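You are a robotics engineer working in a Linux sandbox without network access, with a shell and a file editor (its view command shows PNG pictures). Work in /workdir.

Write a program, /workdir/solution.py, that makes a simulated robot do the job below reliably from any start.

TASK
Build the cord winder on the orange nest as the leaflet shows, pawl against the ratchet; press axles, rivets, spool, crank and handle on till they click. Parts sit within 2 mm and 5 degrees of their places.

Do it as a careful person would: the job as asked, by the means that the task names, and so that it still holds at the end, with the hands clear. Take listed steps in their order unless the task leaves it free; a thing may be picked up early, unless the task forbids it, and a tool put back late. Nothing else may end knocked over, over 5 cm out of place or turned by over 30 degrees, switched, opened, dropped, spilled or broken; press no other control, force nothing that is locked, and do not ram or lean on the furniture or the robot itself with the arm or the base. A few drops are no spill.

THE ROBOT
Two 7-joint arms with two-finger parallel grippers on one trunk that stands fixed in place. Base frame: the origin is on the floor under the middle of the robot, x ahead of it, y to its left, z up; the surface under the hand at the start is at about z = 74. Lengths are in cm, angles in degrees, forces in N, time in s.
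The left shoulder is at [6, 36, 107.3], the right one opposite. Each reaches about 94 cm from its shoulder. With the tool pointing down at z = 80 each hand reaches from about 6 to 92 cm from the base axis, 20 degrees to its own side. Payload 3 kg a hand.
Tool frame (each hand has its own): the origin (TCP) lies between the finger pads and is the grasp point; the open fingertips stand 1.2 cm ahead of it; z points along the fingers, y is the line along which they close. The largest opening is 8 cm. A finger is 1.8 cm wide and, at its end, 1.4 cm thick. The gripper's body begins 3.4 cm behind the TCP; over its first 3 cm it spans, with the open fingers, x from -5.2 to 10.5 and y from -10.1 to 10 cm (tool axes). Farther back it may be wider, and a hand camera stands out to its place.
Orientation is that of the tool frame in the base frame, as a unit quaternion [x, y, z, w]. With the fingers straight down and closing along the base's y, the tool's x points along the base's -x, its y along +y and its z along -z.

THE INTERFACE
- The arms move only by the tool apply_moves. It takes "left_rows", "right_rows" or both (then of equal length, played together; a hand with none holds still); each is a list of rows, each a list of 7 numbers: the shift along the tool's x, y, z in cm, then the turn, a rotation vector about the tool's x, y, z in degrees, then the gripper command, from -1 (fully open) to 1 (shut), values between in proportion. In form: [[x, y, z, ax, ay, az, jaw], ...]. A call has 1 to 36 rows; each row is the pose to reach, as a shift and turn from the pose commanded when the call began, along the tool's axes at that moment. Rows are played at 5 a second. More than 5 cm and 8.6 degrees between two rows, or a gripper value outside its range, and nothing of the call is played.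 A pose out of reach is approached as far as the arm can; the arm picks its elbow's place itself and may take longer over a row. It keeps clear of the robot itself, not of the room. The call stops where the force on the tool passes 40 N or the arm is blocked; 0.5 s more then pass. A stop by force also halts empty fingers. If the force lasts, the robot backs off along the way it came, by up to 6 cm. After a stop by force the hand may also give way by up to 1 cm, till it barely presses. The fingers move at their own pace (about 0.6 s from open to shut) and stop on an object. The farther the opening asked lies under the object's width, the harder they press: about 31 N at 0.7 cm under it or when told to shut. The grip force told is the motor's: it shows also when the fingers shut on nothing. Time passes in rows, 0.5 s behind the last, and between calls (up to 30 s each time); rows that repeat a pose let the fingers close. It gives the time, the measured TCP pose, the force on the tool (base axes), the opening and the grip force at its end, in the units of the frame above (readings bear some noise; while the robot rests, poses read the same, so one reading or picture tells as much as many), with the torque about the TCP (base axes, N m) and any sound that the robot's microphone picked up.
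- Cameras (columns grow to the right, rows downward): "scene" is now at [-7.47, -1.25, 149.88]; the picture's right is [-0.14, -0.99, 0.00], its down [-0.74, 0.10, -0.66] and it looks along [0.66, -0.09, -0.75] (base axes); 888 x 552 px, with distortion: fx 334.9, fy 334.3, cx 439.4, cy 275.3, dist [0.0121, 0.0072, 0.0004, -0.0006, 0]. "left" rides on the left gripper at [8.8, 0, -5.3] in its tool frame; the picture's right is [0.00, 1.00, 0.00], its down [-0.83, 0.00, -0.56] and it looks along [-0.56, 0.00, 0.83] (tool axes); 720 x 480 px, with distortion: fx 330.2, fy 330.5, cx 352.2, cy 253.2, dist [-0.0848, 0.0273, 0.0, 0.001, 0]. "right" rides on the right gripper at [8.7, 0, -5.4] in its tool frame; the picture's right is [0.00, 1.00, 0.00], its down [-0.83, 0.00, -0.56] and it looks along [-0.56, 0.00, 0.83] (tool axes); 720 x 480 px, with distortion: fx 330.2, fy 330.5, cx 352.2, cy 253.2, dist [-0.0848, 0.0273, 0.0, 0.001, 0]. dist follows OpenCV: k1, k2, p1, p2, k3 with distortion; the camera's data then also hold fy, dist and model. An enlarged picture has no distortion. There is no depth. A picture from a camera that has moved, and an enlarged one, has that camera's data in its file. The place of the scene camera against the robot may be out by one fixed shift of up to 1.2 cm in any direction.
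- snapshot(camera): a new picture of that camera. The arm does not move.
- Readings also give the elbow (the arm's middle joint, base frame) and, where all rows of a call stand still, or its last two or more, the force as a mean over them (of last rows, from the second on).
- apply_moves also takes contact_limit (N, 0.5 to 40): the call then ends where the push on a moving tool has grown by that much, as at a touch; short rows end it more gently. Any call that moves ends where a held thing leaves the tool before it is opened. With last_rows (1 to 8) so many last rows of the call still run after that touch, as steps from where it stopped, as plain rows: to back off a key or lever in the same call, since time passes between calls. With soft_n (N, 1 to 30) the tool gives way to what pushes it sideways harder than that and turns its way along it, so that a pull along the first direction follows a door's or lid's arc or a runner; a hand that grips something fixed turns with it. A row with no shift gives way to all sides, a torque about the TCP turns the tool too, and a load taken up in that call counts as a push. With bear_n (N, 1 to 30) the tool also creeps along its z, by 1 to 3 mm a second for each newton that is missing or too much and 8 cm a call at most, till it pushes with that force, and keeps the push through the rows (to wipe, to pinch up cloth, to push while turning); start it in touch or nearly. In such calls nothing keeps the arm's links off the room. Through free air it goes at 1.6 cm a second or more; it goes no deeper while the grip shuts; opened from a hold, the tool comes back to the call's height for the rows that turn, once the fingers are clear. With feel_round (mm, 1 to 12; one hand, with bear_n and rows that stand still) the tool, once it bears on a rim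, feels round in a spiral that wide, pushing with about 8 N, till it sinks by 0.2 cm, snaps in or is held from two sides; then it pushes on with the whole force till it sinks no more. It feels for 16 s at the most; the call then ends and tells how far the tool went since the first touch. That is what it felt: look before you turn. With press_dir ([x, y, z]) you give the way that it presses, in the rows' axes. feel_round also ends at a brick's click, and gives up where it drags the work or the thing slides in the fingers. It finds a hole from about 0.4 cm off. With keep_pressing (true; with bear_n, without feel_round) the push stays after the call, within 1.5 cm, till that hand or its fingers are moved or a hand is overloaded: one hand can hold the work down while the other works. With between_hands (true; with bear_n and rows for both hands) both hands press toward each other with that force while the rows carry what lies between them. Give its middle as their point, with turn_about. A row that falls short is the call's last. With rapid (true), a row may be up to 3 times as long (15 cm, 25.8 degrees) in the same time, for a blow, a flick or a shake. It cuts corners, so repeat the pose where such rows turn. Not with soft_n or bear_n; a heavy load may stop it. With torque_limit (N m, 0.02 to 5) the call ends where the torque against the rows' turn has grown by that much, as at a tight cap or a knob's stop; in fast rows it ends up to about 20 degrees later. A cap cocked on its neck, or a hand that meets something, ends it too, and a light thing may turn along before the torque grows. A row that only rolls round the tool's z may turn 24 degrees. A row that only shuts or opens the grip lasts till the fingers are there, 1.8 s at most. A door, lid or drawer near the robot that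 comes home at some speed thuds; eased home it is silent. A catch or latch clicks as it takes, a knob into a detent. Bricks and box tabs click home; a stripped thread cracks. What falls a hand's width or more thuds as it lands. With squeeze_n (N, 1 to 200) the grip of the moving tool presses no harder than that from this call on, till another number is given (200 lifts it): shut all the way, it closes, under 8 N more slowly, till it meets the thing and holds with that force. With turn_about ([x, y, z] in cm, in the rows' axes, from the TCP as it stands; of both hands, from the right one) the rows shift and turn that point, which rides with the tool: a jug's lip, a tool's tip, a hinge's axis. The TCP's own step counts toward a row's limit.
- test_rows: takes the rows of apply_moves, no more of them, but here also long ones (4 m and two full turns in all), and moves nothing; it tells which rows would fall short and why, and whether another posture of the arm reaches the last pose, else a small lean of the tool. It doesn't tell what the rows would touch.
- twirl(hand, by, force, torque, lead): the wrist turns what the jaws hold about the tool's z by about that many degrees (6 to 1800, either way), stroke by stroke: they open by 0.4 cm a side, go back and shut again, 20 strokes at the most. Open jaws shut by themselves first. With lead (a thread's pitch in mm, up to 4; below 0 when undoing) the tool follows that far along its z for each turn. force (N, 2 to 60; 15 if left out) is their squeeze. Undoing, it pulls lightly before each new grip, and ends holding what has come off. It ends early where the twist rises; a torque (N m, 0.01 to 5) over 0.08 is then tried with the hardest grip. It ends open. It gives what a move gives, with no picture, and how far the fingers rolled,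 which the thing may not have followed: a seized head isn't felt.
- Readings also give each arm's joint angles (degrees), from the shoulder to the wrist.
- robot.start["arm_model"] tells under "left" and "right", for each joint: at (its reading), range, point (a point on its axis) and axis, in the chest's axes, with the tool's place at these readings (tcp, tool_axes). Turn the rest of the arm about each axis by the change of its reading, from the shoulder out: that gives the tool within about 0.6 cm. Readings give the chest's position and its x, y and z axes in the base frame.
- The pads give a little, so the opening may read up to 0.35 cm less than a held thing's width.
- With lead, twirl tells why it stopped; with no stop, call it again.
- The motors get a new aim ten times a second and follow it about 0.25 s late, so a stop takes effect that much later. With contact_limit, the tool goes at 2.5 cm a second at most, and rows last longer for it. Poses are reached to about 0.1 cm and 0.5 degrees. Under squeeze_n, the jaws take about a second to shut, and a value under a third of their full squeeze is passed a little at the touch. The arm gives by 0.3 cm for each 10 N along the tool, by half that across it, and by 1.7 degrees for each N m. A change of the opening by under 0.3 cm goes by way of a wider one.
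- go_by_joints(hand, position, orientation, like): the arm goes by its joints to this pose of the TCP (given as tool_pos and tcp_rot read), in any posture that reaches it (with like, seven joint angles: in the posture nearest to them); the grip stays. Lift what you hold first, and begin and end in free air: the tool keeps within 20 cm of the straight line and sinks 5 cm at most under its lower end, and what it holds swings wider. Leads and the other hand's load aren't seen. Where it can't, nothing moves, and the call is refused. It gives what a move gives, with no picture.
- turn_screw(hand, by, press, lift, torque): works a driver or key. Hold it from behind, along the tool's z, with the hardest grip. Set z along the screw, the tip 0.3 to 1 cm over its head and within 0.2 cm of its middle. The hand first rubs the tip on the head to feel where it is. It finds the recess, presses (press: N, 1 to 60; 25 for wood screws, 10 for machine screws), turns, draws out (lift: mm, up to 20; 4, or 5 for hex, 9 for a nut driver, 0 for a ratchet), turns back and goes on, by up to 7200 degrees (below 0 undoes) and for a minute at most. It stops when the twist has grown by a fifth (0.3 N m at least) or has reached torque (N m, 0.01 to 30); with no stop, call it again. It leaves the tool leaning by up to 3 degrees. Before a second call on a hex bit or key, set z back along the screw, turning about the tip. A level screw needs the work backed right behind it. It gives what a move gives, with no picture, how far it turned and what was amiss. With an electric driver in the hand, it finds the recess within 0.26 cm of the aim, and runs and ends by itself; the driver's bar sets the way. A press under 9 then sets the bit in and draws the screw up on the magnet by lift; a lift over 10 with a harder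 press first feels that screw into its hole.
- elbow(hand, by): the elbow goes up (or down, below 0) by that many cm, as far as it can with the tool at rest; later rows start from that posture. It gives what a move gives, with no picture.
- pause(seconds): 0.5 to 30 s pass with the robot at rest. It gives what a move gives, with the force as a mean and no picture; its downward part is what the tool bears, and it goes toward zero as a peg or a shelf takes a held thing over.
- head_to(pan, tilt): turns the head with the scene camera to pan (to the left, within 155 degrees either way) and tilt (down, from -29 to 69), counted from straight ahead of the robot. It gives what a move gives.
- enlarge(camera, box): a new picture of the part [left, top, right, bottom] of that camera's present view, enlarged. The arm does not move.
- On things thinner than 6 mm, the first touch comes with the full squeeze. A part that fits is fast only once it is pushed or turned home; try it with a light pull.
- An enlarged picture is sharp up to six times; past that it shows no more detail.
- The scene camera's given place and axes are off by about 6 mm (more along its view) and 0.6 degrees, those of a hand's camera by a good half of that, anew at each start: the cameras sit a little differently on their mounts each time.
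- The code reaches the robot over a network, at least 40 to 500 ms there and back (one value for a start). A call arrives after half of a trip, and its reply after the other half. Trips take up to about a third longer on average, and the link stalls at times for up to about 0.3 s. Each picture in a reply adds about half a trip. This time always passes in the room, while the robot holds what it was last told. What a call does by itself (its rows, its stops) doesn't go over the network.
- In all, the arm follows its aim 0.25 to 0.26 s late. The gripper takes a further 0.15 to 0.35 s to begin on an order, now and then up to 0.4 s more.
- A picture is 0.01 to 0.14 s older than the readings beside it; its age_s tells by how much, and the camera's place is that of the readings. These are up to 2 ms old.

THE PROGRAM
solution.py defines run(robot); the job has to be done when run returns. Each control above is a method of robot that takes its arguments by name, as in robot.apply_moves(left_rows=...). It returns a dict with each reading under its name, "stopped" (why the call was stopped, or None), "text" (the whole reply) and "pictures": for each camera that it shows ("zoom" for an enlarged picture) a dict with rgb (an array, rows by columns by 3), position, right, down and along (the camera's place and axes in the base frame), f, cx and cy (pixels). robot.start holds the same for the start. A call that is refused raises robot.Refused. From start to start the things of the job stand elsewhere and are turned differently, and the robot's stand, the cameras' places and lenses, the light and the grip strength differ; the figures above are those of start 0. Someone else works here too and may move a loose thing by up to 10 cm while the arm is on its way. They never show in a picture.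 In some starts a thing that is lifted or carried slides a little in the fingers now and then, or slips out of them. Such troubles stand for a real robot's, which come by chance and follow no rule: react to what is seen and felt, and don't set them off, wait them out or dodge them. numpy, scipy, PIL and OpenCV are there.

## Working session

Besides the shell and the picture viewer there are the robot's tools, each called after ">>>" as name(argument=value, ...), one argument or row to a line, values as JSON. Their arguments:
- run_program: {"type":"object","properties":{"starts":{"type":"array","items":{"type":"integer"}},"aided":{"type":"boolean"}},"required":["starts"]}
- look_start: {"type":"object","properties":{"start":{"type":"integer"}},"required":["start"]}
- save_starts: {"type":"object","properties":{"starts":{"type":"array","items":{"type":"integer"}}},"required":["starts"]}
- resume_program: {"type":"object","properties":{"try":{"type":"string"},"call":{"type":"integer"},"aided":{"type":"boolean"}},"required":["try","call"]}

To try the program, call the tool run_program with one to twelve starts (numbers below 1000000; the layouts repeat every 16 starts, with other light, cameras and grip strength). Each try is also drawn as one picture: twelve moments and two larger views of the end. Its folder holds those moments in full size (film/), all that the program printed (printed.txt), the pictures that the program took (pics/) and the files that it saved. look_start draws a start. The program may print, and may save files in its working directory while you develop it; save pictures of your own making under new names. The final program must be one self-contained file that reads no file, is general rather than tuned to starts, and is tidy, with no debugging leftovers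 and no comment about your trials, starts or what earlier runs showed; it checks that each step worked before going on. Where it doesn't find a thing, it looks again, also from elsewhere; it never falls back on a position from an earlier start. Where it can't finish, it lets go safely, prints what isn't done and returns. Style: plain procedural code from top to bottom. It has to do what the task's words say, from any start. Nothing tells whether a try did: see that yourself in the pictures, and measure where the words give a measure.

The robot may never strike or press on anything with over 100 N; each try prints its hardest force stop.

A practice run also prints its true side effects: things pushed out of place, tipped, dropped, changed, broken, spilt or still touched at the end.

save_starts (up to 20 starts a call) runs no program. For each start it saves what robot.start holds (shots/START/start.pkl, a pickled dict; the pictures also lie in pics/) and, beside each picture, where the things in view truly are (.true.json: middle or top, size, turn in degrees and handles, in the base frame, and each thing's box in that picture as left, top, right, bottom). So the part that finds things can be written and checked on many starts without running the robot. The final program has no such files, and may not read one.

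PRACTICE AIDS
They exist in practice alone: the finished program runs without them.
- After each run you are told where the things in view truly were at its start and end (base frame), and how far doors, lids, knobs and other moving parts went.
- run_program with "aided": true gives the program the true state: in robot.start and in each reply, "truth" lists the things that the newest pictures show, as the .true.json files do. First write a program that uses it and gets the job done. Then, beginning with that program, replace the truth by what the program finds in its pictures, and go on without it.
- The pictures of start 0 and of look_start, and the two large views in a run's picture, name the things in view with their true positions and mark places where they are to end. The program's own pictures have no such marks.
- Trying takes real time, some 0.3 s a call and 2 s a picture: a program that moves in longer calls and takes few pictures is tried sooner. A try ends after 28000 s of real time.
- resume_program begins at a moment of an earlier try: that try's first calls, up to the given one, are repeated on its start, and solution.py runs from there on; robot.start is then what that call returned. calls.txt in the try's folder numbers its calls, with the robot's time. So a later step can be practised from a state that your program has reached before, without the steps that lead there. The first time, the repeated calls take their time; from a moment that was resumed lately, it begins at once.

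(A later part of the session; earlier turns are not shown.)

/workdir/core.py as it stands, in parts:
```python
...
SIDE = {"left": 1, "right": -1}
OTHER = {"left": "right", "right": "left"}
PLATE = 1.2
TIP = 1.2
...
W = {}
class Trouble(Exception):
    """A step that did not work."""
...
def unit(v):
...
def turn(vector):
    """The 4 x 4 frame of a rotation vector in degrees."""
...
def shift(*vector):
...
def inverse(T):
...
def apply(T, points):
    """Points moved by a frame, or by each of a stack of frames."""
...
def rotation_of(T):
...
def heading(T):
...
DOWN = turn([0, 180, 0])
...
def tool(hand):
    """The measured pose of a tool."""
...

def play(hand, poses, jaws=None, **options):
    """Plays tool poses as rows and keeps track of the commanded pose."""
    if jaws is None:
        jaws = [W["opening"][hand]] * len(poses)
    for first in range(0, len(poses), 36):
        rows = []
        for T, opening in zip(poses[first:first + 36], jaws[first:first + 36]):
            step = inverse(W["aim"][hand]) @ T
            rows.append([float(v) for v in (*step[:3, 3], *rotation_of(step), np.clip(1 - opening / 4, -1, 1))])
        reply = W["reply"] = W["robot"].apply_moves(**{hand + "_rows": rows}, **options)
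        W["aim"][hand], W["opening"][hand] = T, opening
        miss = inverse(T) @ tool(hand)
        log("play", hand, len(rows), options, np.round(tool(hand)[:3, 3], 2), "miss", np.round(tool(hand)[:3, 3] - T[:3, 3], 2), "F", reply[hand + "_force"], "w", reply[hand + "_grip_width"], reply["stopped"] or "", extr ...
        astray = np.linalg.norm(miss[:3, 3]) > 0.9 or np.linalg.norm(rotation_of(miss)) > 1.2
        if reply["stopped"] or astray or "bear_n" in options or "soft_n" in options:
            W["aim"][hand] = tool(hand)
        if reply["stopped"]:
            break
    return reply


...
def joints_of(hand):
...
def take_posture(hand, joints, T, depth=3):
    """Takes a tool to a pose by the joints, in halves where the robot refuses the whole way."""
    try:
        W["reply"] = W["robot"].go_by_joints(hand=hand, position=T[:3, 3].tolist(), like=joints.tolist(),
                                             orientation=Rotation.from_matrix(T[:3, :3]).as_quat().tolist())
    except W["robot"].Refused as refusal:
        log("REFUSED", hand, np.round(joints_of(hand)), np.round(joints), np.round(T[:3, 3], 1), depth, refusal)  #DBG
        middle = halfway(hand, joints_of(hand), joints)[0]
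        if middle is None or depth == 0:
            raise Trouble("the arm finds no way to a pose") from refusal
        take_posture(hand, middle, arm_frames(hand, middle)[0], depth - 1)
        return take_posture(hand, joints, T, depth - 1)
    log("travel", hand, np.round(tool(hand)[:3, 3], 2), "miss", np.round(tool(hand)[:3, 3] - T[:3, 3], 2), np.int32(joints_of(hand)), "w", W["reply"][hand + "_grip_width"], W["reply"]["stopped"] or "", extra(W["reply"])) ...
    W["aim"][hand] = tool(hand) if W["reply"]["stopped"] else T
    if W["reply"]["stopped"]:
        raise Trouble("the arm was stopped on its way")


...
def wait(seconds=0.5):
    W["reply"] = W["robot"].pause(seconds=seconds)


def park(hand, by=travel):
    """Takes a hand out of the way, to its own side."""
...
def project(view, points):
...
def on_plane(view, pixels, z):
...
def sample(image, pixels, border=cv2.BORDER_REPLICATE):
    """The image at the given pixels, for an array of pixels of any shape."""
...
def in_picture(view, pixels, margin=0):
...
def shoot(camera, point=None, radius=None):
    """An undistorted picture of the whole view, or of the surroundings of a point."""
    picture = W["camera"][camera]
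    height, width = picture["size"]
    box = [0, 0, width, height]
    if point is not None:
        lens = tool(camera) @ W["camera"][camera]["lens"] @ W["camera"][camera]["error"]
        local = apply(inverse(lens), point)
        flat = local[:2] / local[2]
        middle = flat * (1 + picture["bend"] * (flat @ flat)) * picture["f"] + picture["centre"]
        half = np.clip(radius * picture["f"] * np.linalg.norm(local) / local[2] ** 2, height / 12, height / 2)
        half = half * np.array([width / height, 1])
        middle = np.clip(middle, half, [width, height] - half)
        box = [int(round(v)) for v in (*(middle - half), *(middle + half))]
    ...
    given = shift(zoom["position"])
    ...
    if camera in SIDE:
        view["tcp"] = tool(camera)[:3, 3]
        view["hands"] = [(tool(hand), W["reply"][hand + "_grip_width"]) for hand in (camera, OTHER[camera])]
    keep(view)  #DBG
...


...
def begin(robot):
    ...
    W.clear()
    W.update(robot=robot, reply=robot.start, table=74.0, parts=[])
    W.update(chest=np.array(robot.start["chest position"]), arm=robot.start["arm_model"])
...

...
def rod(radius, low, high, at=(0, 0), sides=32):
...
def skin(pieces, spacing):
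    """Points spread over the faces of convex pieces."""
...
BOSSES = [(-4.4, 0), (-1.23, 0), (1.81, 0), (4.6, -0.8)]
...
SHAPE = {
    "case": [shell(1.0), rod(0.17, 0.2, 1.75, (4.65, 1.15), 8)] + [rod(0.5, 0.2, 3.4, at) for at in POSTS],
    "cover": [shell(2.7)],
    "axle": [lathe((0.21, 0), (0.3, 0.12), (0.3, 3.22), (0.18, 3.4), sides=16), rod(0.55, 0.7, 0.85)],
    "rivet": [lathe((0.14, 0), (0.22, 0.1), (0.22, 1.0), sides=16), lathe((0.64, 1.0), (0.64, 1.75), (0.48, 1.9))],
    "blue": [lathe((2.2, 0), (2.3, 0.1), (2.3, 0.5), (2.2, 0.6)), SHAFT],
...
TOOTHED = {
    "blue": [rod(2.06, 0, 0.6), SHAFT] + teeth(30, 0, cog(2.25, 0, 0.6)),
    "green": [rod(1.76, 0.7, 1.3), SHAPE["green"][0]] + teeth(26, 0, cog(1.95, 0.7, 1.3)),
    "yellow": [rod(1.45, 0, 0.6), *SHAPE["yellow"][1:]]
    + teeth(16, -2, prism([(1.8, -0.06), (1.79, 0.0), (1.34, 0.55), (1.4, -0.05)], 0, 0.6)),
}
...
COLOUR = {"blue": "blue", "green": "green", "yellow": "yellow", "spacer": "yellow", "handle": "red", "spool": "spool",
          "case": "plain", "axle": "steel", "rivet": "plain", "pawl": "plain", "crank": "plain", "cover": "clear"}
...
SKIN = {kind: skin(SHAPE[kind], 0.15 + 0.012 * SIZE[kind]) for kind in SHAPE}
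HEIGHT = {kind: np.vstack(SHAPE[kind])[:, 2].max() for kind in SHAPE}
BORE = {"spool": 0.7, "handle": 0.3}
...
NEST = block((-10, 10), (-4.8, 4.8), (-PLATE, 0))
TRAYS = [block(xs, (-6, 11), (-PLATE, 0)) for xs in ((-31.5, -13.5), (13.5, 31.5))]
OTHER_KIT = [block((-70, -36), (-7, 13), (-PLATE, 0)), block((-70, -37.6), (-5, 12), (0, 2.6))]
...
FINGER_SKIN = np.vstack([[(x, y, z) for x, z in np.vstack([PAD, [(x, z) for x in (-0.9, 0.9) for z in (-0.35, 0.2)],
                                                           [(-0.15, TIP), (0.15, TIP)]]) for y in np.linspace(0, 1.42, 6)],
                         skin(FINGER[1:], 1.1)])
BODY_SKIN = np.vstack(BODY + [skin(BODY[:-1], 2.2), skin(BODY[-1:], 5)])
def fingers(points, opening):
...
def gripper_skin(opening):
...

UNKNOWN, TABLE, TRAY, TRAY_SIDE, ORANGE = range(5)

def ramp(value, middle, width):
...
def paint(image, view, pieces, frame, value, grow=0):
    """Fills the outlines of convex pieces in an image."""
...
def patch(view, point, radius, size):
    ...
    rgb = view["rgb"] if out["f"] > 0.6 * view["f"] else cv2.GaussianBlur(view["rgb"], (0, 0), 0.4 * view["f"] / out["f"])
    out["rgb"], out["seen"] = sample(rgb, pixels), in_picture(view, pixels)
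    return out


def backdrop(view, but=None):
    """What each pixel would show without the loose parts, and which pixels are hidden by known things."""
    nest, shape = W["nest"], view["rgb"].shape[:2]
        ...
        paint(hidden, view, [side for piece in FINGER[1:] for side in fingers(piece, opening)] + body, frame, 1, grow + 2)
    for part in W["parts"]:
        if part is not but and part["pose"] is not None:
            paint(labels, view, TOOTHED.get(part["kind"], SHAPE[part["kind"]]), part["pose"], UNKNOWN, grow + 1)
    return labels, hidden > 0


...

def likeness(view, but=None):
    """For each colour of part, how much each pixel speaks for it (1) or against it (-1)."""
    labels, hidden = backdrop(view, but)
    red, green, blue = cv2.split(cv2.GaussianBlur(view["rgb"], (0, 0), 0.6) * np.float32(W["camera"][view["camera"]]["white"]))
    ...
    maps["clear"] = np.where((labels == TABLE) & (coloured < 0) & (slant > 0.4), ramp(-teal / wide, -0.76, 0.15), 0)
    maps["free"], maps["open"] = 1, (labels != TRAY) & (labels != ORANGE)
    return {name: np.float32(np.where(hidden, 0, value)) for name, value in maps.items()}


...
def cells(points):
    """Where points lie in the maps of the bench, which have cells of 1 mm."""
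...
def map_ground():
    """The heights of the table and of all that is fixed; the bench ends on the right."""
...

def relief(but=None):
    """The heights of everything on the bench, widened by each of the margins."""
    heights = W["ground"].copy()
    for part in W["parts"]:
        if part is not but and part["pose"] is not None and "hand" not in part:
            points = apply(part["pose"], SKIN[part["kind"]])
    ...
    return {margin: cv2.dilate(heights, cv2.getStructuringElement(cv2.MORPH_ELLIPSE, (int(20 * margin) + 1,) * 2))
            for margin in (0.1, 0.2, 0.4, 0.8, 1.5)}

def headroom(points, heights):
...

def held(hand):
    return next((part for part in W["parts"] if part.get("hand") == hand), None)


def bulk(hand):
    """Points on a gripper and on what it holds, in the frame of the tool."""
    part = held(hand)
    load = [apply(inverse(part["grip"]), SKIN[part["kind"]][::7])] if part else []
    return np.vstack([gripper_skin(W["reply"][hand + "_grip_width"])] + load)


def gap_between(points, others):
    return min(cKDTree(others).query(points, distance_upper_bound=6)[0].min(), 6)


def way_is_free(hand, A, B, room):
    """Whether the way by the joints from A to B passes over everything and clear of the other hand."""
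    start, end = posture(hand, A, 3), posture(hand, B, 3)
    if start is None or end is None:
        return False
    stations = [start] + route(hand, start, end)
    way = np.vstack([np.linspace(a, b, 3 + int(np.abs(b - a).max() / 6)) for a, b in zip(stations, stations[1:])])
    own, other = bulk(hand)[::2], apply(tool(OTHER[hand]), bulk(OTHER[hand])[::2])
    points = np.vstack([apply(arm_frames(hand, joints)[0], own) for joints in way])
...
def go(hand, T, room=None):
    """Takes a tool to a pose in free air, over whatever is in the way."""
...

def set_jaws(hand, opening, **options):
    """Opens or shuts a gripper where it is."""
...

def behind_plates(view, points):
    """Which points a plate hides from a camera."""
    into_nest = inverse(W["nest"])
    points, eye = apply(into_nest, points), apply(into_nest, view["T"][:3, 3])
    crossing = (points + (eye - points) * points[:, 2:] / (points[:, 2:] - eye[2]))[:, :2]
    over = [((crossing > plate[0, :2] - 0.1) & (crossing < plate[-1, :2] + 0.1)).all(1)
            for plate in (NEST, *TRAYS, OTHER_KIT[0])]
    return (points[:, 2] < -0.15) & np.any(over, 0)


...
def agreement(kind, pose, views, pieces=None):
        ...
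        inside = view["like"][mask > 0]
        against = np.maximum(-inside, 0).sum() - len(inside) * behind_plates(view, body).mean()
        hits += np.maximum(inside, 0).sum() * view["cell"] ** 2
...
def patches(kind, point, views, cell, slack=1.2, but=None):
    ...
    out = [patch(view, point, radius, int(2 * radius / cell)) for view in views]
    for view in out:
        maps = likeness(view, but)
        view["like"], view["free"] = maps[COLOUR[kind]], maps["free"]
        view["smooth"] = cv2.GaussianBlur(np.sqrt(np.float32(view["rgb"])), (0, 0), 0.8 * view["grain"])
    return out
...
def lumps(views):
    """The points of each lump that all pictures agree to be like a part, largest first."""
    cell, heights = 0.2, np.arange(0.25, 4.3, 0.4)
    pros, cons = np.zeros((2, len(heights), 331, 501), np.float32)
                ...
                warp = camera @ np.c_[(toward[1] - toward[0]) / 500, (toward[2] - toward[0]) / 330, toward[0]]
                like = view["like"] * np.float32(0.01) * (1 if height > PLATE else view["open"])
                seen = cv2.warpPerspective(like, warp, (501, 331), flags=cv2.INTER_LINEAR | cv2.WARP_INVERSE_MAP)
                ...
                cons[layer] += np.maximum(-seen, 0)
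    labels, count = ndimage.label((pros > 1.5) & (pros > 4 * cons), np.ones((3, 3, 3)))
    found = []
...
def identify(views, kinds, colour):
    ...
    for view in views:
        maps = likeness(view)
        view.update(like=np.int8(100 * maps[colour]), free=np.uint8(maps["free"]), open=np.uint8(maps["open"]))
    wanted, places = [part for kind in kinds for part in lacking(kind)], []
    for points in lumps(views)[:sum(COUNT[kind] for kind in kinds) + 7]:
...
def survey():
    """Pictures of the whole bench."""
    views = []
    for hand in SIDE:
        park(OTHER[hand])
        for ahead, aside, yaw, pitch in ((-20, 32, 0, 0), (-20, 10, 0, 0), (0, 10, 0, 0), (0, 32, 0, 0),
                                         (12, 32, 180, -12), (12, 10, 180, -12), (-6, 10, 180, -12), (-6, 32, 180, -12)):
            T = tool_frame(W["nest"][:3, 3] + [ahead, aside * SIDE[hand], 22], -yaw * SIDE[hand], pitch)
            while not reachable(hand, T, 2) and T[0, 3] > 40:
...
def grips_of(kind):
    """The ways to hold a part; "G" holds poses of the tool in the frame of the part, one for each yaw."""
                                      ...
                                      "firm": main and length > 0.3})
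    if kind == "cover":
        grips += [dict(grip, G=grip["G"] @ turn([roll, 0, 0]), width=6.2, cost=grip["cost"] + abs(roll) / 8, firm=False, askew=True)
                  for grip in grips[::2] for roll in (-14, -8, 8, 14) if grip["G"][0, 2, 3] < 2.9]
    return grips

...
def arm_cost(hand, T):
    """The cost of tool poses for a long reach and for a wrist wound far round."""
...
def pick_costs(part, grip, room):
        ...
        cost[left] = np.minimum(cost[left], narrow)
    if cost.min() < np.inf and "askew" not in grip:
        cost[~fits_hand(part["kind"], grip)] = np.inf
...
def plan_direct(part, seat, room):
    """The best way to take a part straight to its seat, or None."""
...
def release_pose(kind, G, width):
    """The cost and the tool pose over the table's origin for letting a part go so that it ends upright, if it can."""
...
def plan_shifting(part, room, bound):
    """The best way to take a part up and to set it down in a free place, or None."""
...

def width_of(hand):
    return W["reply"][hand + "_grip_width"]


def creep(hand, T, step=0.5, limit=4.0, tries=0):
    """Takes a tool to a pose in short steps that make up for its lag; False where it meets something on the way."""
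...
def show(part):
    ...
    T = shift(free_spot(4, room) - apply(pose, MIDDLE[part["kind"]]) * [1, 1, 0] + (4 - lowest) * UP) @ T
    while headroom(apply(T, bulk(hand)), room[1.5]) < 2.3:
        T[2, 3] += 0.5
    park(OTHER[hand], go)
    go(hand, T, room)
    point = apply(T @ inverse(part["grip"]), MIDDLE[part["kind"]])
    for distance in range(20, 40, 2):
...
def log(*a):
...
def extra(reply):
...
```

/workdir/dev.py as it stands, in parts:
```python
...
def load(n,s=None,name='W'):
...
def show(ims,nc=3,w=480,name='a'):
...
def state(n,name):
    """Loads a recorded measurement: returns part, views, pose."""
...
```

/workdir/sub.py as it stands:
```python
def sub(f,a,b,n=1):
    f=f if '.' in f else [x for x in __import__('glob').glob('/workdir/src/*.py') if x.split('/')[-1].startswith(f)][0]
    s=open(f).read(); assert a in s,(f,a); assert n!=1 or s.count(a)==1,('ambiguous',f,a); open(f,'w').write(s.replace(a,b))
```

```bash
cd /workdir
python3 build.py core; cat > t.py <<'EOF'
from dev import *
import time
part,views,pose=state(24,'o030')
part['pose']=pose
print(W['board'][:3,3], heading(W['board']), W['nest'][:3,3])
print(inverse(W['board'])@np.r_[pose[:3,3],1])
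room=relief(part)
for grip in grips_of('cover'):
    T=pose@grip['G']
    for k in range(len(T)):
        pass
res=[]
for grip in grips_of('cover'):
    T=pose@grip['G']
    own=np.vstack([side for o in (grip['width'],grip['width']+.6) for side in fingers(FINGER_SKIN,o)])
    for k in range(len(T)):
        b=headroom(apply(T[k],BODY_SKIN),room[0.8]); f=headroom(apply(T[k],own),room[0.1])
        res.append((min(b-0.4,0.5)+min(f-0.08,0),b,f,grip['width'],np.round(apply(grip['G'][k],[0,0,TIP]),2),np.round(rotation_of(grip['G'][k]@DOWN)),[float(arm_cost(h,T[k])) for h in SIDE],release_pose('cover',grip['G'][0],grip['width'])[0] if b>0 else None))
res.sort(key=lambda r:-r[0])
for r in res[:14]: print(r)
show([v['rgb'] for v in views],3,600)
EOF
timeout 500 python3 t.py
```

```text
[87.864 -3.093 74.03 ] -91.1490216241595 [63.957  1.509 75.23 ]
[ 8.107 -4.392 -2.238  1.   ]
(np.float64(-2.1649040256810053), np.float64(-1.7649040256810054), np.float64(0.519583643973462), 6.2, array([6.  , 0.29, 1.69]), array([14., -0.,  0.]), [inf, 0.4657323574625344], None)
(np.float64(-2.2081932102513178), np.float64(-1.8081932102513179), np.float64(0.519583643973462), 6.2, array([6.  , 0.29, 1.69]), array([  0., -22., 179.]), [inf, 0.15392829591308896], None)
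(np.float64(-2.321207431442724), np.float64(-1.921207431442724), np.float64(0.519583643973462), 6.2, array([0.  , 0.29, 1.69]), array([14., -0.,  0.]), [inf, inf], None)
(np.float64(-2.3430595432591246), np.float64(-1.9430595432591247), np.float64(0.4195836439734677), 6.2, array([3.  , 0.29, 1.59]), array([14., -0.,  0.]), [inf, inf], None)
(np.float64(-2.3645042454075678), np.float64(-1.9645042454075679), np.float64(0.519583643973462), 6.2, array([-0.  ,  0.29,  1.69]), array([  0., -22., 179.]), [inf, 0.23954200438170778], None)
(np.float64(-2.364904025680994), np.float64(-1.964904025680994), np.float64(0.3195836439734734), 6.2, array([6.  , 0.29, 1.49]), array([14., -0.,  0.]), [inf, 0.46684150627456], None)
(np.float64(-2.386348727829437), np.float64(-1.9863487278294372), np.float64(0.4195836439734677), 6.2, array([3.  , 0.29, 1.59]), array([  0., -22., 179.]), [inf, 0.18585752587410026], None)
(np.float64(-2.4081932102513064), np.float64(-2.0081932102513065), np.float64(0.3195836439734734), 6.2, array([6.  , 0.29, 1.49]), array([  0., -22., 179.]), [inf, 0.15503744472511458], None)
(np.float64(-2.477518466598974), np.float64(-2.077518466598974), np.float64(0.519583643973462), 6.2, array([-6.  ,  0.29,  1.69]), array([14., -0.,  0.]), [inf, inf], None)
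(np.float64(-2.477518466598974), np.float64(-2.077518466598974), np.float64(0.519583643973462), 6.2, array([-6.  ,  0.29,  1.69]), array([  0., -22., 179.]), [inf, 0.7492284583803207], None)
(np.float64(-2.4993629490208433), np.float64(-2.0993629490208434), np.float64(0.4195836439734677), 6.2, array([-3.  ,  0.29,  1.59]), array([14., -0.,  0.]), [inf, inf], None)
(np.float64(-2.5212074314427126), np.float64(-2.1212074314427127), np.float64(0.3195836439734734), 6.2, array([0.  , 0.29, 1.49]), array([14., -0.,  0.]), [inf, inf], None)
(np.float64(-2.542652133591156), np.float64(-2.142652133591156), np.float64(0.4195836439734677), 6.2, array([-3.  ,  0.29,  1.59]), array([  0., -22., 179.]), [inf, 0.3578658748510179], None)
(np.float64(-2.5430595432591274), np.float64(-2.1430595432591275), np.float64(0.21958364397346486), 6.2, array([3.  , 0.29, 1.39]), array([14., -0.,  0.]), [inf, inf], None)
```

View /workdir/pics/a.png

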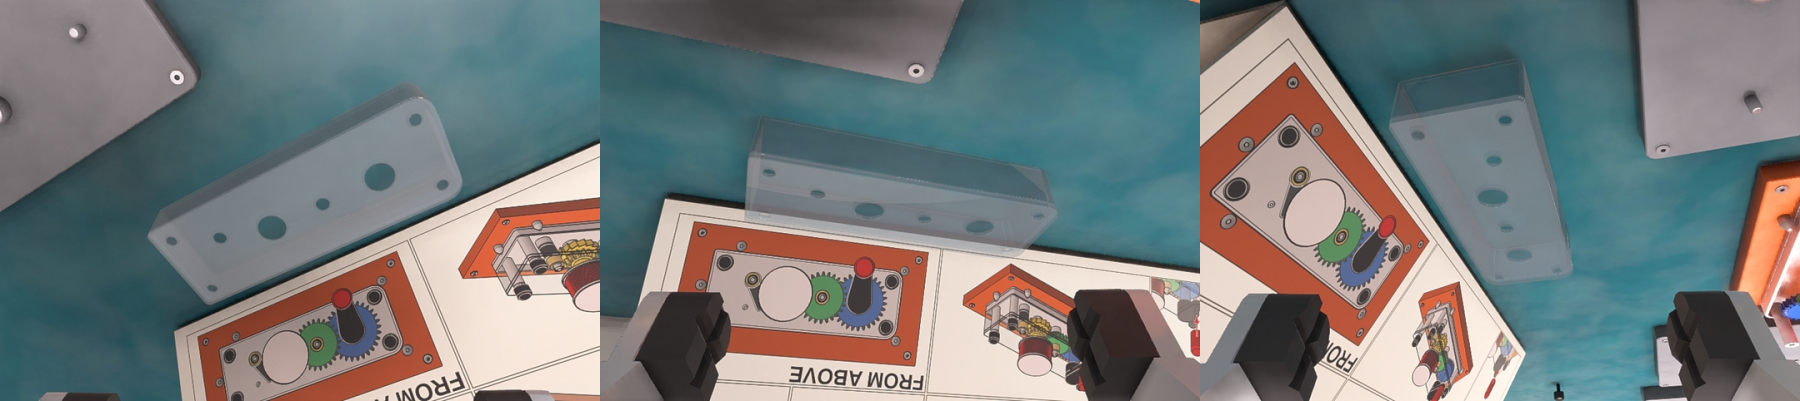

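```bash
cd /workdir && cat > t.py <<'EOF'
from dev import *
import time
for s in range(16):
    W.clear(); W.update(pickle.load(open(f'pics/W{s}.pkl','rb'))); map_ground()
    for kind in ('cover','case'):
        part=[p for p in W['parts'] if p['kind']==kind][0]
        pose=part['pose']; room=relief(part)
        n=W['board'][:3,1]; n=unit(np.r_[n[:2],0])
        d=(W['board'][:3,3]-apply(pose,SKIN[kind]))@n
        p=plan_direct(part,W['nest']@shift(0,0,1*(kind=='cover')),room)
        q=p or plan_shifting(part,room,14)
        print(s,kind,np.round(pose[:2,3],1),round(heading(pose)),'nest',np.round(W['nest'][:2,3]),'board',np.round(W['board'][:2,3],1),round(heading(W['board'])),'gap %.1f..%.1f'%(d.min(),d.max()),'direct' if p else 'shift' if q else 'NONE', q and (round(q['cost'],1),q['width']),flush=True)
EOF
timeout 550 python3 t.py
```

```text
0 cover [ 75.3 -14.7] 114 nest [59. -3.] board [83.4 -3.5] -90 gap 2.6..13.9 direct (np.float64(1.3), 5.8)
0 case [75.5  9.5] -105 nest [59. -3.] board [83.4 -3.5] -90 gap 3.3..12.6 shift (np.float64(1.2), 1.0)
1 cover [77.8 -8.2] 90 nest [59.  1.] board [83.3  5.4] -89 gap 2.8..8.8 NONE None
1 case [74.9  9.8] -86 nest [59.  1.] board [83.3  5.4] -89 gap 5.1..11.5 shift (np.float64(1.2), 1.0)
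2 cover [ 82.8 -11.1] -92 nest [64.  2.] board [87.9 -3.3] -91 gap 2.0..7.9 NONE None
2 case [81.5 10.3] -79 nest [64.  2.] board [87.9 -3.3] -91 gap 2.2..10.8 shift (np.float64(1.3), 1.0)
3 cover [ 73.1 -17.9] -80 nest [59. -3.] board [82.4 -4.9] -86 gap 6.3..13.7 direct (np.float64(0.7), 5.8)
3 case [75.   7.1] -90 nest [59. -3.] board [82.4 -4.9] -86 gap 3.2..10.1 shift (np.float64(1.2), 1.0)
4 cover [ 85.9 -17.6] -87 nest [69. -8.] board [93.4 -8.5] -90 gap 4.2..10.7 shift (np.float64(2.8), 6.2)
4 case [86.8  5.7] 78 nest [69. -8.] board [93.4 -8.5] -90 gap 2.2..10.9 shift (np.float64(2.1), 1.0)
5 cover [ 78.7 -26.5] 87 nest [64.  2.] board [88.4  1.5] -90 gap 6.4..12.8 direct (np.float64(1.0), 5.8)
5 case [80.9 21.8] -87 nest [64.  2.] board [88.4  1.5] -90 gap 4.3..10.9 shift (np.float64(1.2), 1.0)
6 cover [ 81.3 -20.2] -82 nest [64. -9.] board [87.8 -8.9] -90 gap 2.6..10.3 shift (np.float64(2.8), 6.2)
6 case [72.2 -7.9] 91 nest [64. -9.] board [87.8 -8.9] -90 gap 12.5..18.7 shift (np.float64(1.2), 1.0)
7 cover [ 74.5 -22.1] -98 nest [59. -9.] board [ 82.1 -13. ] -91 gap 3.7..11.4 direct (np.float64(1.9), 5.8)
7 case [76.4  8.7] 93 nest [59. -9.] board [ 82.1 -13. ] -91 gap 2.6..9.3 shift (np.float64(1.2), 1.0)
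8 cover [ 80.9 -13.4] -97 nest [64. -3.] board [88.4 -3.5] -90 gap 3.8..11.4 direct (np.float64(1.9), 5.8)
8 case [81.   6.6] -90 nest [64. -3.] board [88.4 -3.5] -90 gap 4.5..10.4 shift (np.float64(1.3), 1.0)
9 cover [ 80.2 -16.2] -89 nest [64. -8.] board [ 87.1 -13.5] -92 gap 3.5..10.1 shift (np.float64(2.8), 6.2)
9 case [81.   1.5] -90 nest [64. -8.] board [ 87.1 -13.5] -92 gap 3.5..9.7 shift (np.float64(1.5), 1.0)
10 cover [ 79.9 -12.5] 81 nest [64.  2.] board [86.6  5.5] -89 gap 2.8..10.9 shift (np.float64(3.1), 6.2)
10 case [80.9 12.1] -91 nest [64.  2.] board [86.6  5.5] -89 gap 2.5..8.7 shift (np.float64(1.3), 1.0)
11 cover [ 84.9 -18.9] -101 nest [69. -8.] board [92.6 -4.4] -90 gap 3.5..11.8 direct (np.float64(1.9), 5.8)
11 case [85.5 -0.4] -75 nest [69. -8.] board [92.6 -4.4] -90 gap 2.2..11.8 shift (np.float64(1.7), 1.0)
12 cover [76.4 -6.5] -72 nest [59.  1.] board [83.4  1.4] -90 gap 1.8..11.9 direct (np.float64(1.5), 5.8)
12 case [75.9 13.5] -83 nest [59.  1.] board [83.4  1.4] -90 gap 3.7..11.3 shift (np.float64(1.2), 1.0)
13 cover [ 87.6 -14. ] -86 nest [69. -4.] board [93.2  7.4] -91 gap 1.6..8.7 NONE None
13 case [84.7 15.6] 78 nest [69. -4.] board [93.2  7.4] -91 gap 4.4..12.8 shift (np.float64(1.6), 1.0)
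14 cover [ 76.  -13.1] -101 nest [59.  2.] board [82.4  9.2] -90 gap 2.2..10.6 shift (np.float64(2.7), 6.2)
14 case [77.  10.7] -90 nest [59.  2.] board [82.4  9.2] -90 gap 2.5..8.3 shift (np.float64(1.2), 1.0)
15 cover [76.  -8.5] -90 nest [59.  1.] board [82.3 -6.8] -88 gap 3.3..9.5 shift (np.float64(2.7), 6.2)
15 case [74.  15.7] 88 nest [59.  1.] board [82.3 -6.8] -88 gap 4.0..10.9 shift (np.float64(1.2), 1.0)
```

```bash
cd /workdir && cp -r src src_bak6 && python3 - <<'EOF'
from sub import sub
# ---- base: one place for all replies
sub('10','''def play(hand, poses, jaws=None, **options):''','''def held(hand):
    return next((part for part in W["parts"] if part.get("hand") == hand), None)


def width_of(hand):
    return W["reply"][hand + "_grip_width"]


def take_note(reply):
    """Keeps the readings of a reply, counts clicks, and breaks off where a part has left the fingers."""
    W["reply"] = reply
    W["clicks"] += any(sound in reply.get("heard", "") for sound in ("snap", "click"))
    if reply["stopped"]:
        W["aim"] = {hand: tool(hand) for hand in SIDE}
    for hand in SIDE:
        part = held(hand)
        if part and width_of(hand) < 0.15:
            del part["hand"]
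            part["pose"] = None
            raise Trouble(f"the {part['kind']} slipped out of the fingers")


def play(hand, poses, jaws=None, **options):''')
sub('10','''        reply = W["reply"] = W["robot"].apply_moves(**{hand + "_rows": rows}, **options)
        W["aim"][hand], W["opening"][hand] = T, opening
        miss = inverse(T) @ tool(hand)
        log("play", hand, len(rows), options, np.round(tool(hand)[:3, 3], 2), "miss", np.round(tool(hand)[:3, 3] - T[:3, 3], 2), "F", reply[hand + "_force"], "w", reply[hand + "_grip_width"], reply["stopped"] or "", extra(reply))  #DBG
        astray = np.linalg.norm(miss[:3, 3]) > 0.9 or np.linalg.norm(rotation_of(miss)) > 1.2
        if reply["stopped"] or astray or "bear_n" in options or "soft_n" in options:
            W["aim"][hand] = tool(hand)
''','''        reply = W["robot"].apply_moves(**{hand + "_rows": rows}, **options)
        log("play", hand, len(rows), options, reply[hand + "_tool_pos"], "miss", np.round(reply[hand + "_tool_pos"] - T[:3, 3], 2), "F", reply[hand + "_force"], "w", reply[hand + "_grip_width"], reply["stopped"] or "", extra(reply))  #DBG
        W["aim"][hand], W["opening"][hand] = T, opening
        take_note(reply)
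        miss = inverse(T) @ tool(hand)
        if np.linalg.norm(miss[:3, 3]) > 0.9 or np.linalg.norm(rotation_of(miss)) > 1.2 or "bear_n" in options:
            W["aim"][hand] = tool(hand)
''')
sub('10','''        W["reply"] = W["robot"].go_by_joints(hand=hand, position=T[:3, 3].tolist(), like=joints.tolist(),
                                             orientation=Rotation.from_matrix(T[:3, :3]).as_quat().tolist())''','''        reply = W["robot"].go_by_joints(hand=hand, position=T[:3, 3].tolist(), like=joints.tolist(),
                                        orientation=Rotation.from_matrix(T[:3, :3]).as_quat().tolist())''')
sub('10','''    log("travel", hand, np.round(tool(hand)[:3, 3], 2), "miss", np.round(tool(hand)[:3, 3] - T[:3, 3], 2), np.int32(joints_of(hand)), "w", W["reply"][hand + "_grip_width"], W["reply"]["stopped"] or "", extra(W["reply"]))  #DBG
    W["aim"][hand] = tool(hand) if W["reply"]["stopped"] else T
    if W["reply"]["stopped"]:
''','''    log("travel", hand, reply[hand + "_tool_pos"], "miss", np.round(reply[hand + "_tool_pos"] - T[:3, 3], 2), np.int32(reply[hand + "_joint angles"]), "w", reply[hand + "_grip_width"], reply["stopped"] or "", extra(reply))  #DBG
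    W["aim"][hand] = T
    take_note(reply)
    if reply["stopped"]:
''')
sub('10','''    W["reply"] = W["robot"].pause(seconds=seconds)''','''    take_note(W["robot"].pause(seconds=seconds))''')
sub('10','''table=74.0, parts=[])''','''table=74.0, parts=[], clicks=0, searches=0)''')
sub('10','''[(tool(hand), W["reply"][hand + "_grip_width"]) for''','''[(tool(hand), width_of(hand)) for''')
sub('33','''def held(hand):
    return next((part for part in W["parts"] if part.get("hand") == hand), None)


''','')
sub('33','''gripper_skin(W["reply"][hand + "_grip_width"])''','''gripper_skin(width_of(hand))''')
sub('33','''def relief(but=None):
    """The heights of everything on the bench, widened by each of the margins."""''','''def relief(but=None, margins=(0.1, 0.2, 0.4, 0.8, 1.5)):
    """The heights of everything on the bench, widened by each of the margins."""''')
sub('33','''            for margin in (0.1, 0.2, 0.4, 0.8, 1.5)}''','''            for margin in margins}''')
sub('33','''def set_jaws(''','''def hover(hand, T, room):
    """Takes a tool to the lowest pose over a given one at which it is still clear of everything."""
    T = T.copy()
    while headroom(apply(T, bulk(hand)), room[1.5]) < 2.3 and T[2, 3] < W["table"] + 40:
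        T[2, 3] += 0.3
    park(OTHER[hand], go)
    go(hand, T, room)
    return T


def set_jaws(''')
sub('60','''def width_of(hand):
    return W["reply"][hand + "_grip_width"]


''','')
sub('60','''    while headroom(apply(T, bulk(hand)), room[1.5]) < 2.3:
        T[2, 3] += 0.5
    park(OTHER[hand], go)
    go(hand, T, room)
''','''    T = hover(hand, T, room)
''')
# ---- hollow case
sub('15','''HEIGHT = {''','''SKIN["case"][(abs(SKIN["case"] - [0, 0, 1]) < [7.5, 2.6, 0.01]).all(1), 2] = 0.2
SKIN["case"] = np.vstack([SKIN["case"], skin([rod(0.62, 0.2, 1.0, at, 16) for at in BOSSES], 0.2)])
HEIGHT = {''')
# ---- no askew grips
sub('50','''    if kind == "cover":
        grips += [dict(grip, G=grip["G"] @ turn([roll, 0, 0]), width=6.2, cost=grip["cost"] + abs(roll) / 8, firm=False, askew=True)
                  for grip in grips[::2] for roll in (-14, -8, 8, 14) if grip["G"][0, 2, 3] < 2.9]
''','')
sub('50','''    if cost.min() < np.inf and "askew" not in grip:''','''    if cost.min() < np.inf:''')
# ---- likeness for one colour, with the change since the last look
sub('30','''    for part in W["parts"]:
        if part is not but and part["pose"] is not None:
            paint(labels, view, TOOTHED.get(part["kind"], SHAPE[part["kind"]]), part["pose"], UNKNOWN, grow + 1)
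    return labels, hidden > 0
''','''    alike = np.zeros(shape, np.uint8)
    for part in sorted(W["parts"], key=lambda part: "seat" in part):
        if part is not but and part["pose"] is not None:
            pieces = TOOTHED.get(part["kind"], SHAPE[part["kind"]])
            paint(labels, view, pieces, part["pose"], BUILT if "seat" in part else UNKNOWN, grow + 1)
            if COLOUR[part["kind"]] == colour:
                paint(alike, view, pieces, part["pose"], 1, grow + 1)
    return labels, hidden > 0, alike > 0
''')
sub('30','''UNKNOWN, TABLE, TRAY, TRAY_SIDE, ORANGE = range(5)''','''UNKNOWN, TABLE, TRAY, TRAY_SIDE, ORANGE, BUILT = range(6)''')
sub('30','''def backdrop(view, but=None):
    """What each pixel would show without the loose parts, and which pixels are hidden by known things."""''','''def backdrop(view, colour=None, but=None):
    """What each pixel would show without the parts sought, which pixels are hidden, and which show parts of a colour."""''')
sub('30','''def likeness(view, but=None):
    """For each colour of part, how much each pixel speaks for it (1) or against it (-1)."""
    labels, hidden = backdrop(view, but)''','''def likeness(view, colour, but=None):
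    """Adds to a picture how much each pixel speaks for a part of a colour (1) or against it (-1)."""
    labels, hidden, alike = backdrop(view, colour, but)''')
sub('30','''    maps["free"], maps["open"] = 1, (labels != TRAY) & (labels != ORANGE)
    return {name: np.float32(np.where(hidden, 0, value)) for name, value in maps.items()}
''','''    like, change = maps[colour], view.get("change", 0) * (labels == BUILT)
    if colour in ("blue", "green", "yellow", "red"):
        like = np.where(alike, np.minimum(like, change), like)
    elif "change" in view:
        like = np.where(labels == BUILT, change, like)
    view.update(like=np.float32(like * ~hidden), free=np.uint8(~hidden), open=~hidden & (labels != TRAY) & (labels != ORANGE))


def mark_change(view, before):
    """Adds to a picture how much each pixel differs from an earlier picture taken at the same place."""
    height, width = view["rgb"].shape[:2]
    pixels = np.stack(np.meshgrid(np.arange(width), np.arange(height)), -1)
    earlier = sample(before["rgb"], project(before, on_plane(view, pixels, W["nest"][2, 3] + 2)))
    now, then = (np.log(cv2.GaussianBlur(np.float32(rgb), (0, 0), 0.8) + 20) for rgb in (view["rgb"], earlier))
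    then += np.median((now - then)[::4, ::4], (0, 1))
    near = np.ones((5, 5), np.uint8)
    gaps = now - np.clip(now, cv2.erode(then, near), cv2.dilate(then, near))
    view["change"] = np.float32(ramp(abs(gaps).max(-1), 0.22, 0.12))
''')
sub('30','''    out["rgb"], out["seen"] = sample(rgb, pixels), in_picture(view, pixels)
''','''    out["rgb"], out["seen"] = sample(rgb, pixels), in_picture(view, pixels)
    if "change" in view:
        out["change"] = sample(view["change"], pixels)
''')
sub('35','''def behind_plates(view, points):
    """Which points a plate hides from a camera."""
    into_nest = inverse(W["nest"])
    points, eye = apply(into_nest, points), apply(into_nest, view["T"][:3, 3])
    crossing = (points + (eye - points) * points[:, 2:] / (points[:, 2:] - eye[2]))[:, :2]
    over = [((crossing > plate[0, :2] - 0.1) & (crossing < plate[-1, :2] + 0.1)).all(1)
            for plate in (NEST, *TRAYS, OTHER_KIT[0])]
    return (points[:, 2] < -0.15) & np.any(over, 0)
''','''def concealed(view, points):
    """Which points lie behind known things, as a camera sees them."""
    lines = points[:, None] + view["sight"]
    return (view["heights"][cells(lines)] > np.maximum(lines[..., 2], W["table"]) + 0.1).any(1)
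''')
sub('35','behind_plates(view, points)','concealed(view, points)')
sub('35','behind_plates(view, body)','concealed(view, body)')
sub('35','''    for view in out:
        maps = likeness(view, but)
        view["like"], view["free"] = maps[COLOUR[kind]], maps["free"]
''','''    heights = relief(but, [0.1], "cover")[0.1]
    for view in out:
        likeness(view, COLOUR[kind], but)
        view["heights"], view["sight"] = heights, np.outer(np.arange(1, 13) ** 1.4 * 0.15, -view["T"][:3, 2])
''')
sub('33','''def relief(but=None, margins=(0.1, 0.2, 0.4, 0.8, 1.5)):''','''def relief(but=None, margins=(0.1, 0.2, 0.4, 0.8, 1.5), but_kind=None):''')
sub('33','''        if part is not but and part["pose"] is not None and "hand" not in part:''','''        if part is not but and part["kind"] != but_kind and part["pose"] is not None and "hand" not in part:''')
sub('40','''        maps = likeness(view)
        view.update(like=np.int8(100 * maps[colour]), free=np.uint8(maps["free"]), open=np.uint8(maps["open"]))
''','''        likeness(view, colour)
''')
sub('40','''like = view["like"] * np.float32(0.01) * (1 if height > PLATE else view["open"])''','''like = view["like"] if height > PLATE else view["like"] * view["open"]''')
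sub('40','''    cell, heights = 0.2, np.arange(0.25, 4.3, 0.4)''','''    cell, heights = 0.2, np.arange(0.25, 9.5 if "change" in views[0] else 4.3, 0.4)''')
sub('40','''    labels, count = ndimage.label((pros > 1.5) & (pros > 4 * cons), np.ones((3, 3, 3)))''','''    labels = ndimage.label((pros > 1.5) & (pros > min(4, len(views) / 2) * cons), np.ones((3, 3, 3)))[0]''')
sub('40','''    """Pictures of the whole bench."""
    views = []
    for hand in SIDE:
        park(OTHER[hand])''','''    """Pictures of the whole bench, from other places each time."""
    views, askew = [], (0, 1, -1)[W["searches"] % 3]
    for hand in SIDE:
        park(OTHER[hand])''')
sub('40','''[ahead, aside * SIDE[hand], 22], -yaw * SIDE[hand], pitch)''','''[ahead - 3 * askew, aside * SIDE[hand], 22], (12 * askew - yaw) * SIDE[hand], pitch)''')
EOF
grep -n "free\"\]" src/*.py; cat ev_survey.py ev_close.py ev_hand.py
```

```text
src/35_fit.py:50:        free = sample(view["free"], lines[:, width - 1:2 * span + width], cv2.BORDER_CONSTANT) > 0.99
src/35_fit.py:108:            free = sample(view["free"], lines, cv2.BORDER_CONSTANT).min(1) > 0.99
src/40_survey.py:35:              and sample(view["free"], project(view, point[None]))[0] > 0.5]
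from dev import *
import sys
NAME={'white gear case':'case','clear gear cover':'cover','blue drive gear':'blue','green idler gear':'green','yellow ratchet gear':'yellow','long black pawl':'pawl','brass spacer':'spacer','steel axle':'axle','black push rivet':'rivet'}
quiet=len(sys.argv)>2
if quiet: core.log=lambda *a:None
for s in map(int,sys.argv[1:]):
    V=survey_data(s); t=time.time(); W['table']=W['nest'][2,3]-PLATE
    W['parts']=[{'kind':k,'pose':None} for k in COUNT for _ in range(COUNT[k])]
    set_white(V); find_leaflet(V); find_parts(V)
    out=[]
    for th in truth(s):
        k=NAME.get(th['name'])
        if not k: continue
        def c(p):
            P=np.vstack(SHAPE[k]); return apply(p['pose'],(P.min(0)+P.max(0))/2)
        ps=[p for p in W['parts'] if p['kind']==k and p['pose'] is not None]
        if not ps: out.append(f'{k} MISSING'); continue
        p=min(ps,key=lambda p:np.linalg.norm(c(p)-th['centre'])); e=np.linalg.norm(c(p)-th['centre'])
        dt=tilt_of(p['pose'])-th['tilt']
        if k=='spacer': dt=min(tilt_of(p['pose']),180-tilt_of(p['pose']))-min(th['tilt'],180-th['tilt'])
        dy=0 if k in ROUND else wrap(heading(p['pose'])-th['yaw'])
        if e>0.3 or abs(dt)>12 or abs(dy)>8 or p['score']<0.6: out.append(f"{k}@{th['centre'][:2]} e{e:.1f} tilt{th['tilt']}{dt:+.0f} yaw{dy:+.0f} s{p['score']:.2f}")
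    for p in W['parts']:
        if p['kind'] in('crank','spool','handle'): out.append(p['kind'][:2]+(' MISSING' if p['pose'] is None else f" {tilt_of(p['pose']):.0f} {p['score']:.2f}"))
    print(s,f'{time.time()-t:.0f}s','; '.join(out),flush=True)
    pickle.dump({k:v for k,v in W.items() if k!='robot'},open(f'pics/W{s}.pkl','wb'))
from dev import *
import sys
NAME={'white gear case':'case','clear gear cover':'cover','blue drive gear':'blue','green idler gear':'green','yellow ratchet gear':'yellow','long black pawl':'pawl','brass spacer':'spacer','steel axle':'axle','black push rivet':'rivet'}
sel=[a for a in sys.argv[1:] if ',' not in a]; ims=[]
L=[]; core.log=lambda *a:L.append(' '.join(map(str,a)))
for a in sys.argv[1:]:
  if ',' not in a: continue
  n,s=a.split(','); V=load(n,s); map_ground(); out=[]
  for p in sorted(W['parts'],key=lambda p:list(COUNT).index(p['kind'])):
    k=p['kind']; del L[:]
    if p['pose'] is None: out.append(k+' MISSING'); continue
    if sel and k not in sel: continue
    if p['seen'][1]-p['seen'][0]<2: out.append(k+' NOVIEW'); continue
    pose,sc=measure(p,V[p['seen'][0]:p['seen'][1]]); P=np.vstack(SHAPE[k]); c=apply(pose,(P.min(0)+P.max(0))/2)
    ths=[t for t in truth(int(s)) if NAME.get(t['name'])==k]; txt=f"{k} s{sc:.2f} t{tilt_of(pose):.0f}"; bad=sc<0.6
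    if ths:
        th=min(ths,key=lambda t:np.linalg.norm(c-t['centre'])); e=np.linalg.norm(c-th['centre']); tt=th['tilt'] if k!='spacer' else min(th['tilt'],180-th['tilt'])
        dy=wrap(heading(pose)-th['yaw'],{'yellow':180,'blue':12,'green':360/26}.get(k,360)) if k in TOOTHED or k not in ROUND else 0
        txt+=f"/{tt} e{e:.2f}"+(f" dy{dy:.1f}" if dy else ''); bad|=e>0.15 or abs(tt-tilt_of(pose))>3 or abs(dy)>1.5
    else: bad|=tilt_of(pose)>0.1
    if bad or sel: out.append(txt+" "+" ".join(x.split(" ",2)[2] for x in L[1:]))
    if bad or sel:
        o=[overlay(v,k,pose,TOOTHED.get(k),size=240) for v in p['fine']]
        while len(o)<3: o.append((o[0][0]*0,o[0][0]*0))
        ims+=[x[0] for x in o]
    if sc>0.4: p['pose']=pose
    del p['fine']
  print(s,'; '.join(out),flush=True)
  pickle.dump({k:v for k,v in W.items() if k not in('robot','ground')},open(f'pics/M{int(s)%16}.pkl','wb'))
if ims: show(ims[:72],9,170,os.environ.get('OUT','a'))
from dev import *
import sys
ims=[]
for a in sys.argv[1:]:
    n,_,pat=a.partition(':')
    for f in sorted(glob.glob(rundir(n)+f'/o*_hand_*{pat}*.pkl')):
        p,V,old=state(n,os.path.basename(f)[:-4]); t=time.time()
        pose,sc=pose_in_hand(p,V); T=V[0]['hands'][0][0]; g=T@inverse(p['grip']); m=MIDDLE[p['kind']]
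        print(n,os.path.basename(f)[:-4],'s%.2f'%sc,'moved',np.round(T[:3,:3].T@(apply(pose,m)-apply(g,m)),3),np.round(T[:3,:3].T@rotation_of(pose@inverse(g)),1),'%.1fs'%(time.time()-t))
        ims+=[overlay(v,p['kind'],pose,TOOTHED.get(p['kind']),240)[0] for v in p['fine']]
show(ims[:48],6,240)
```

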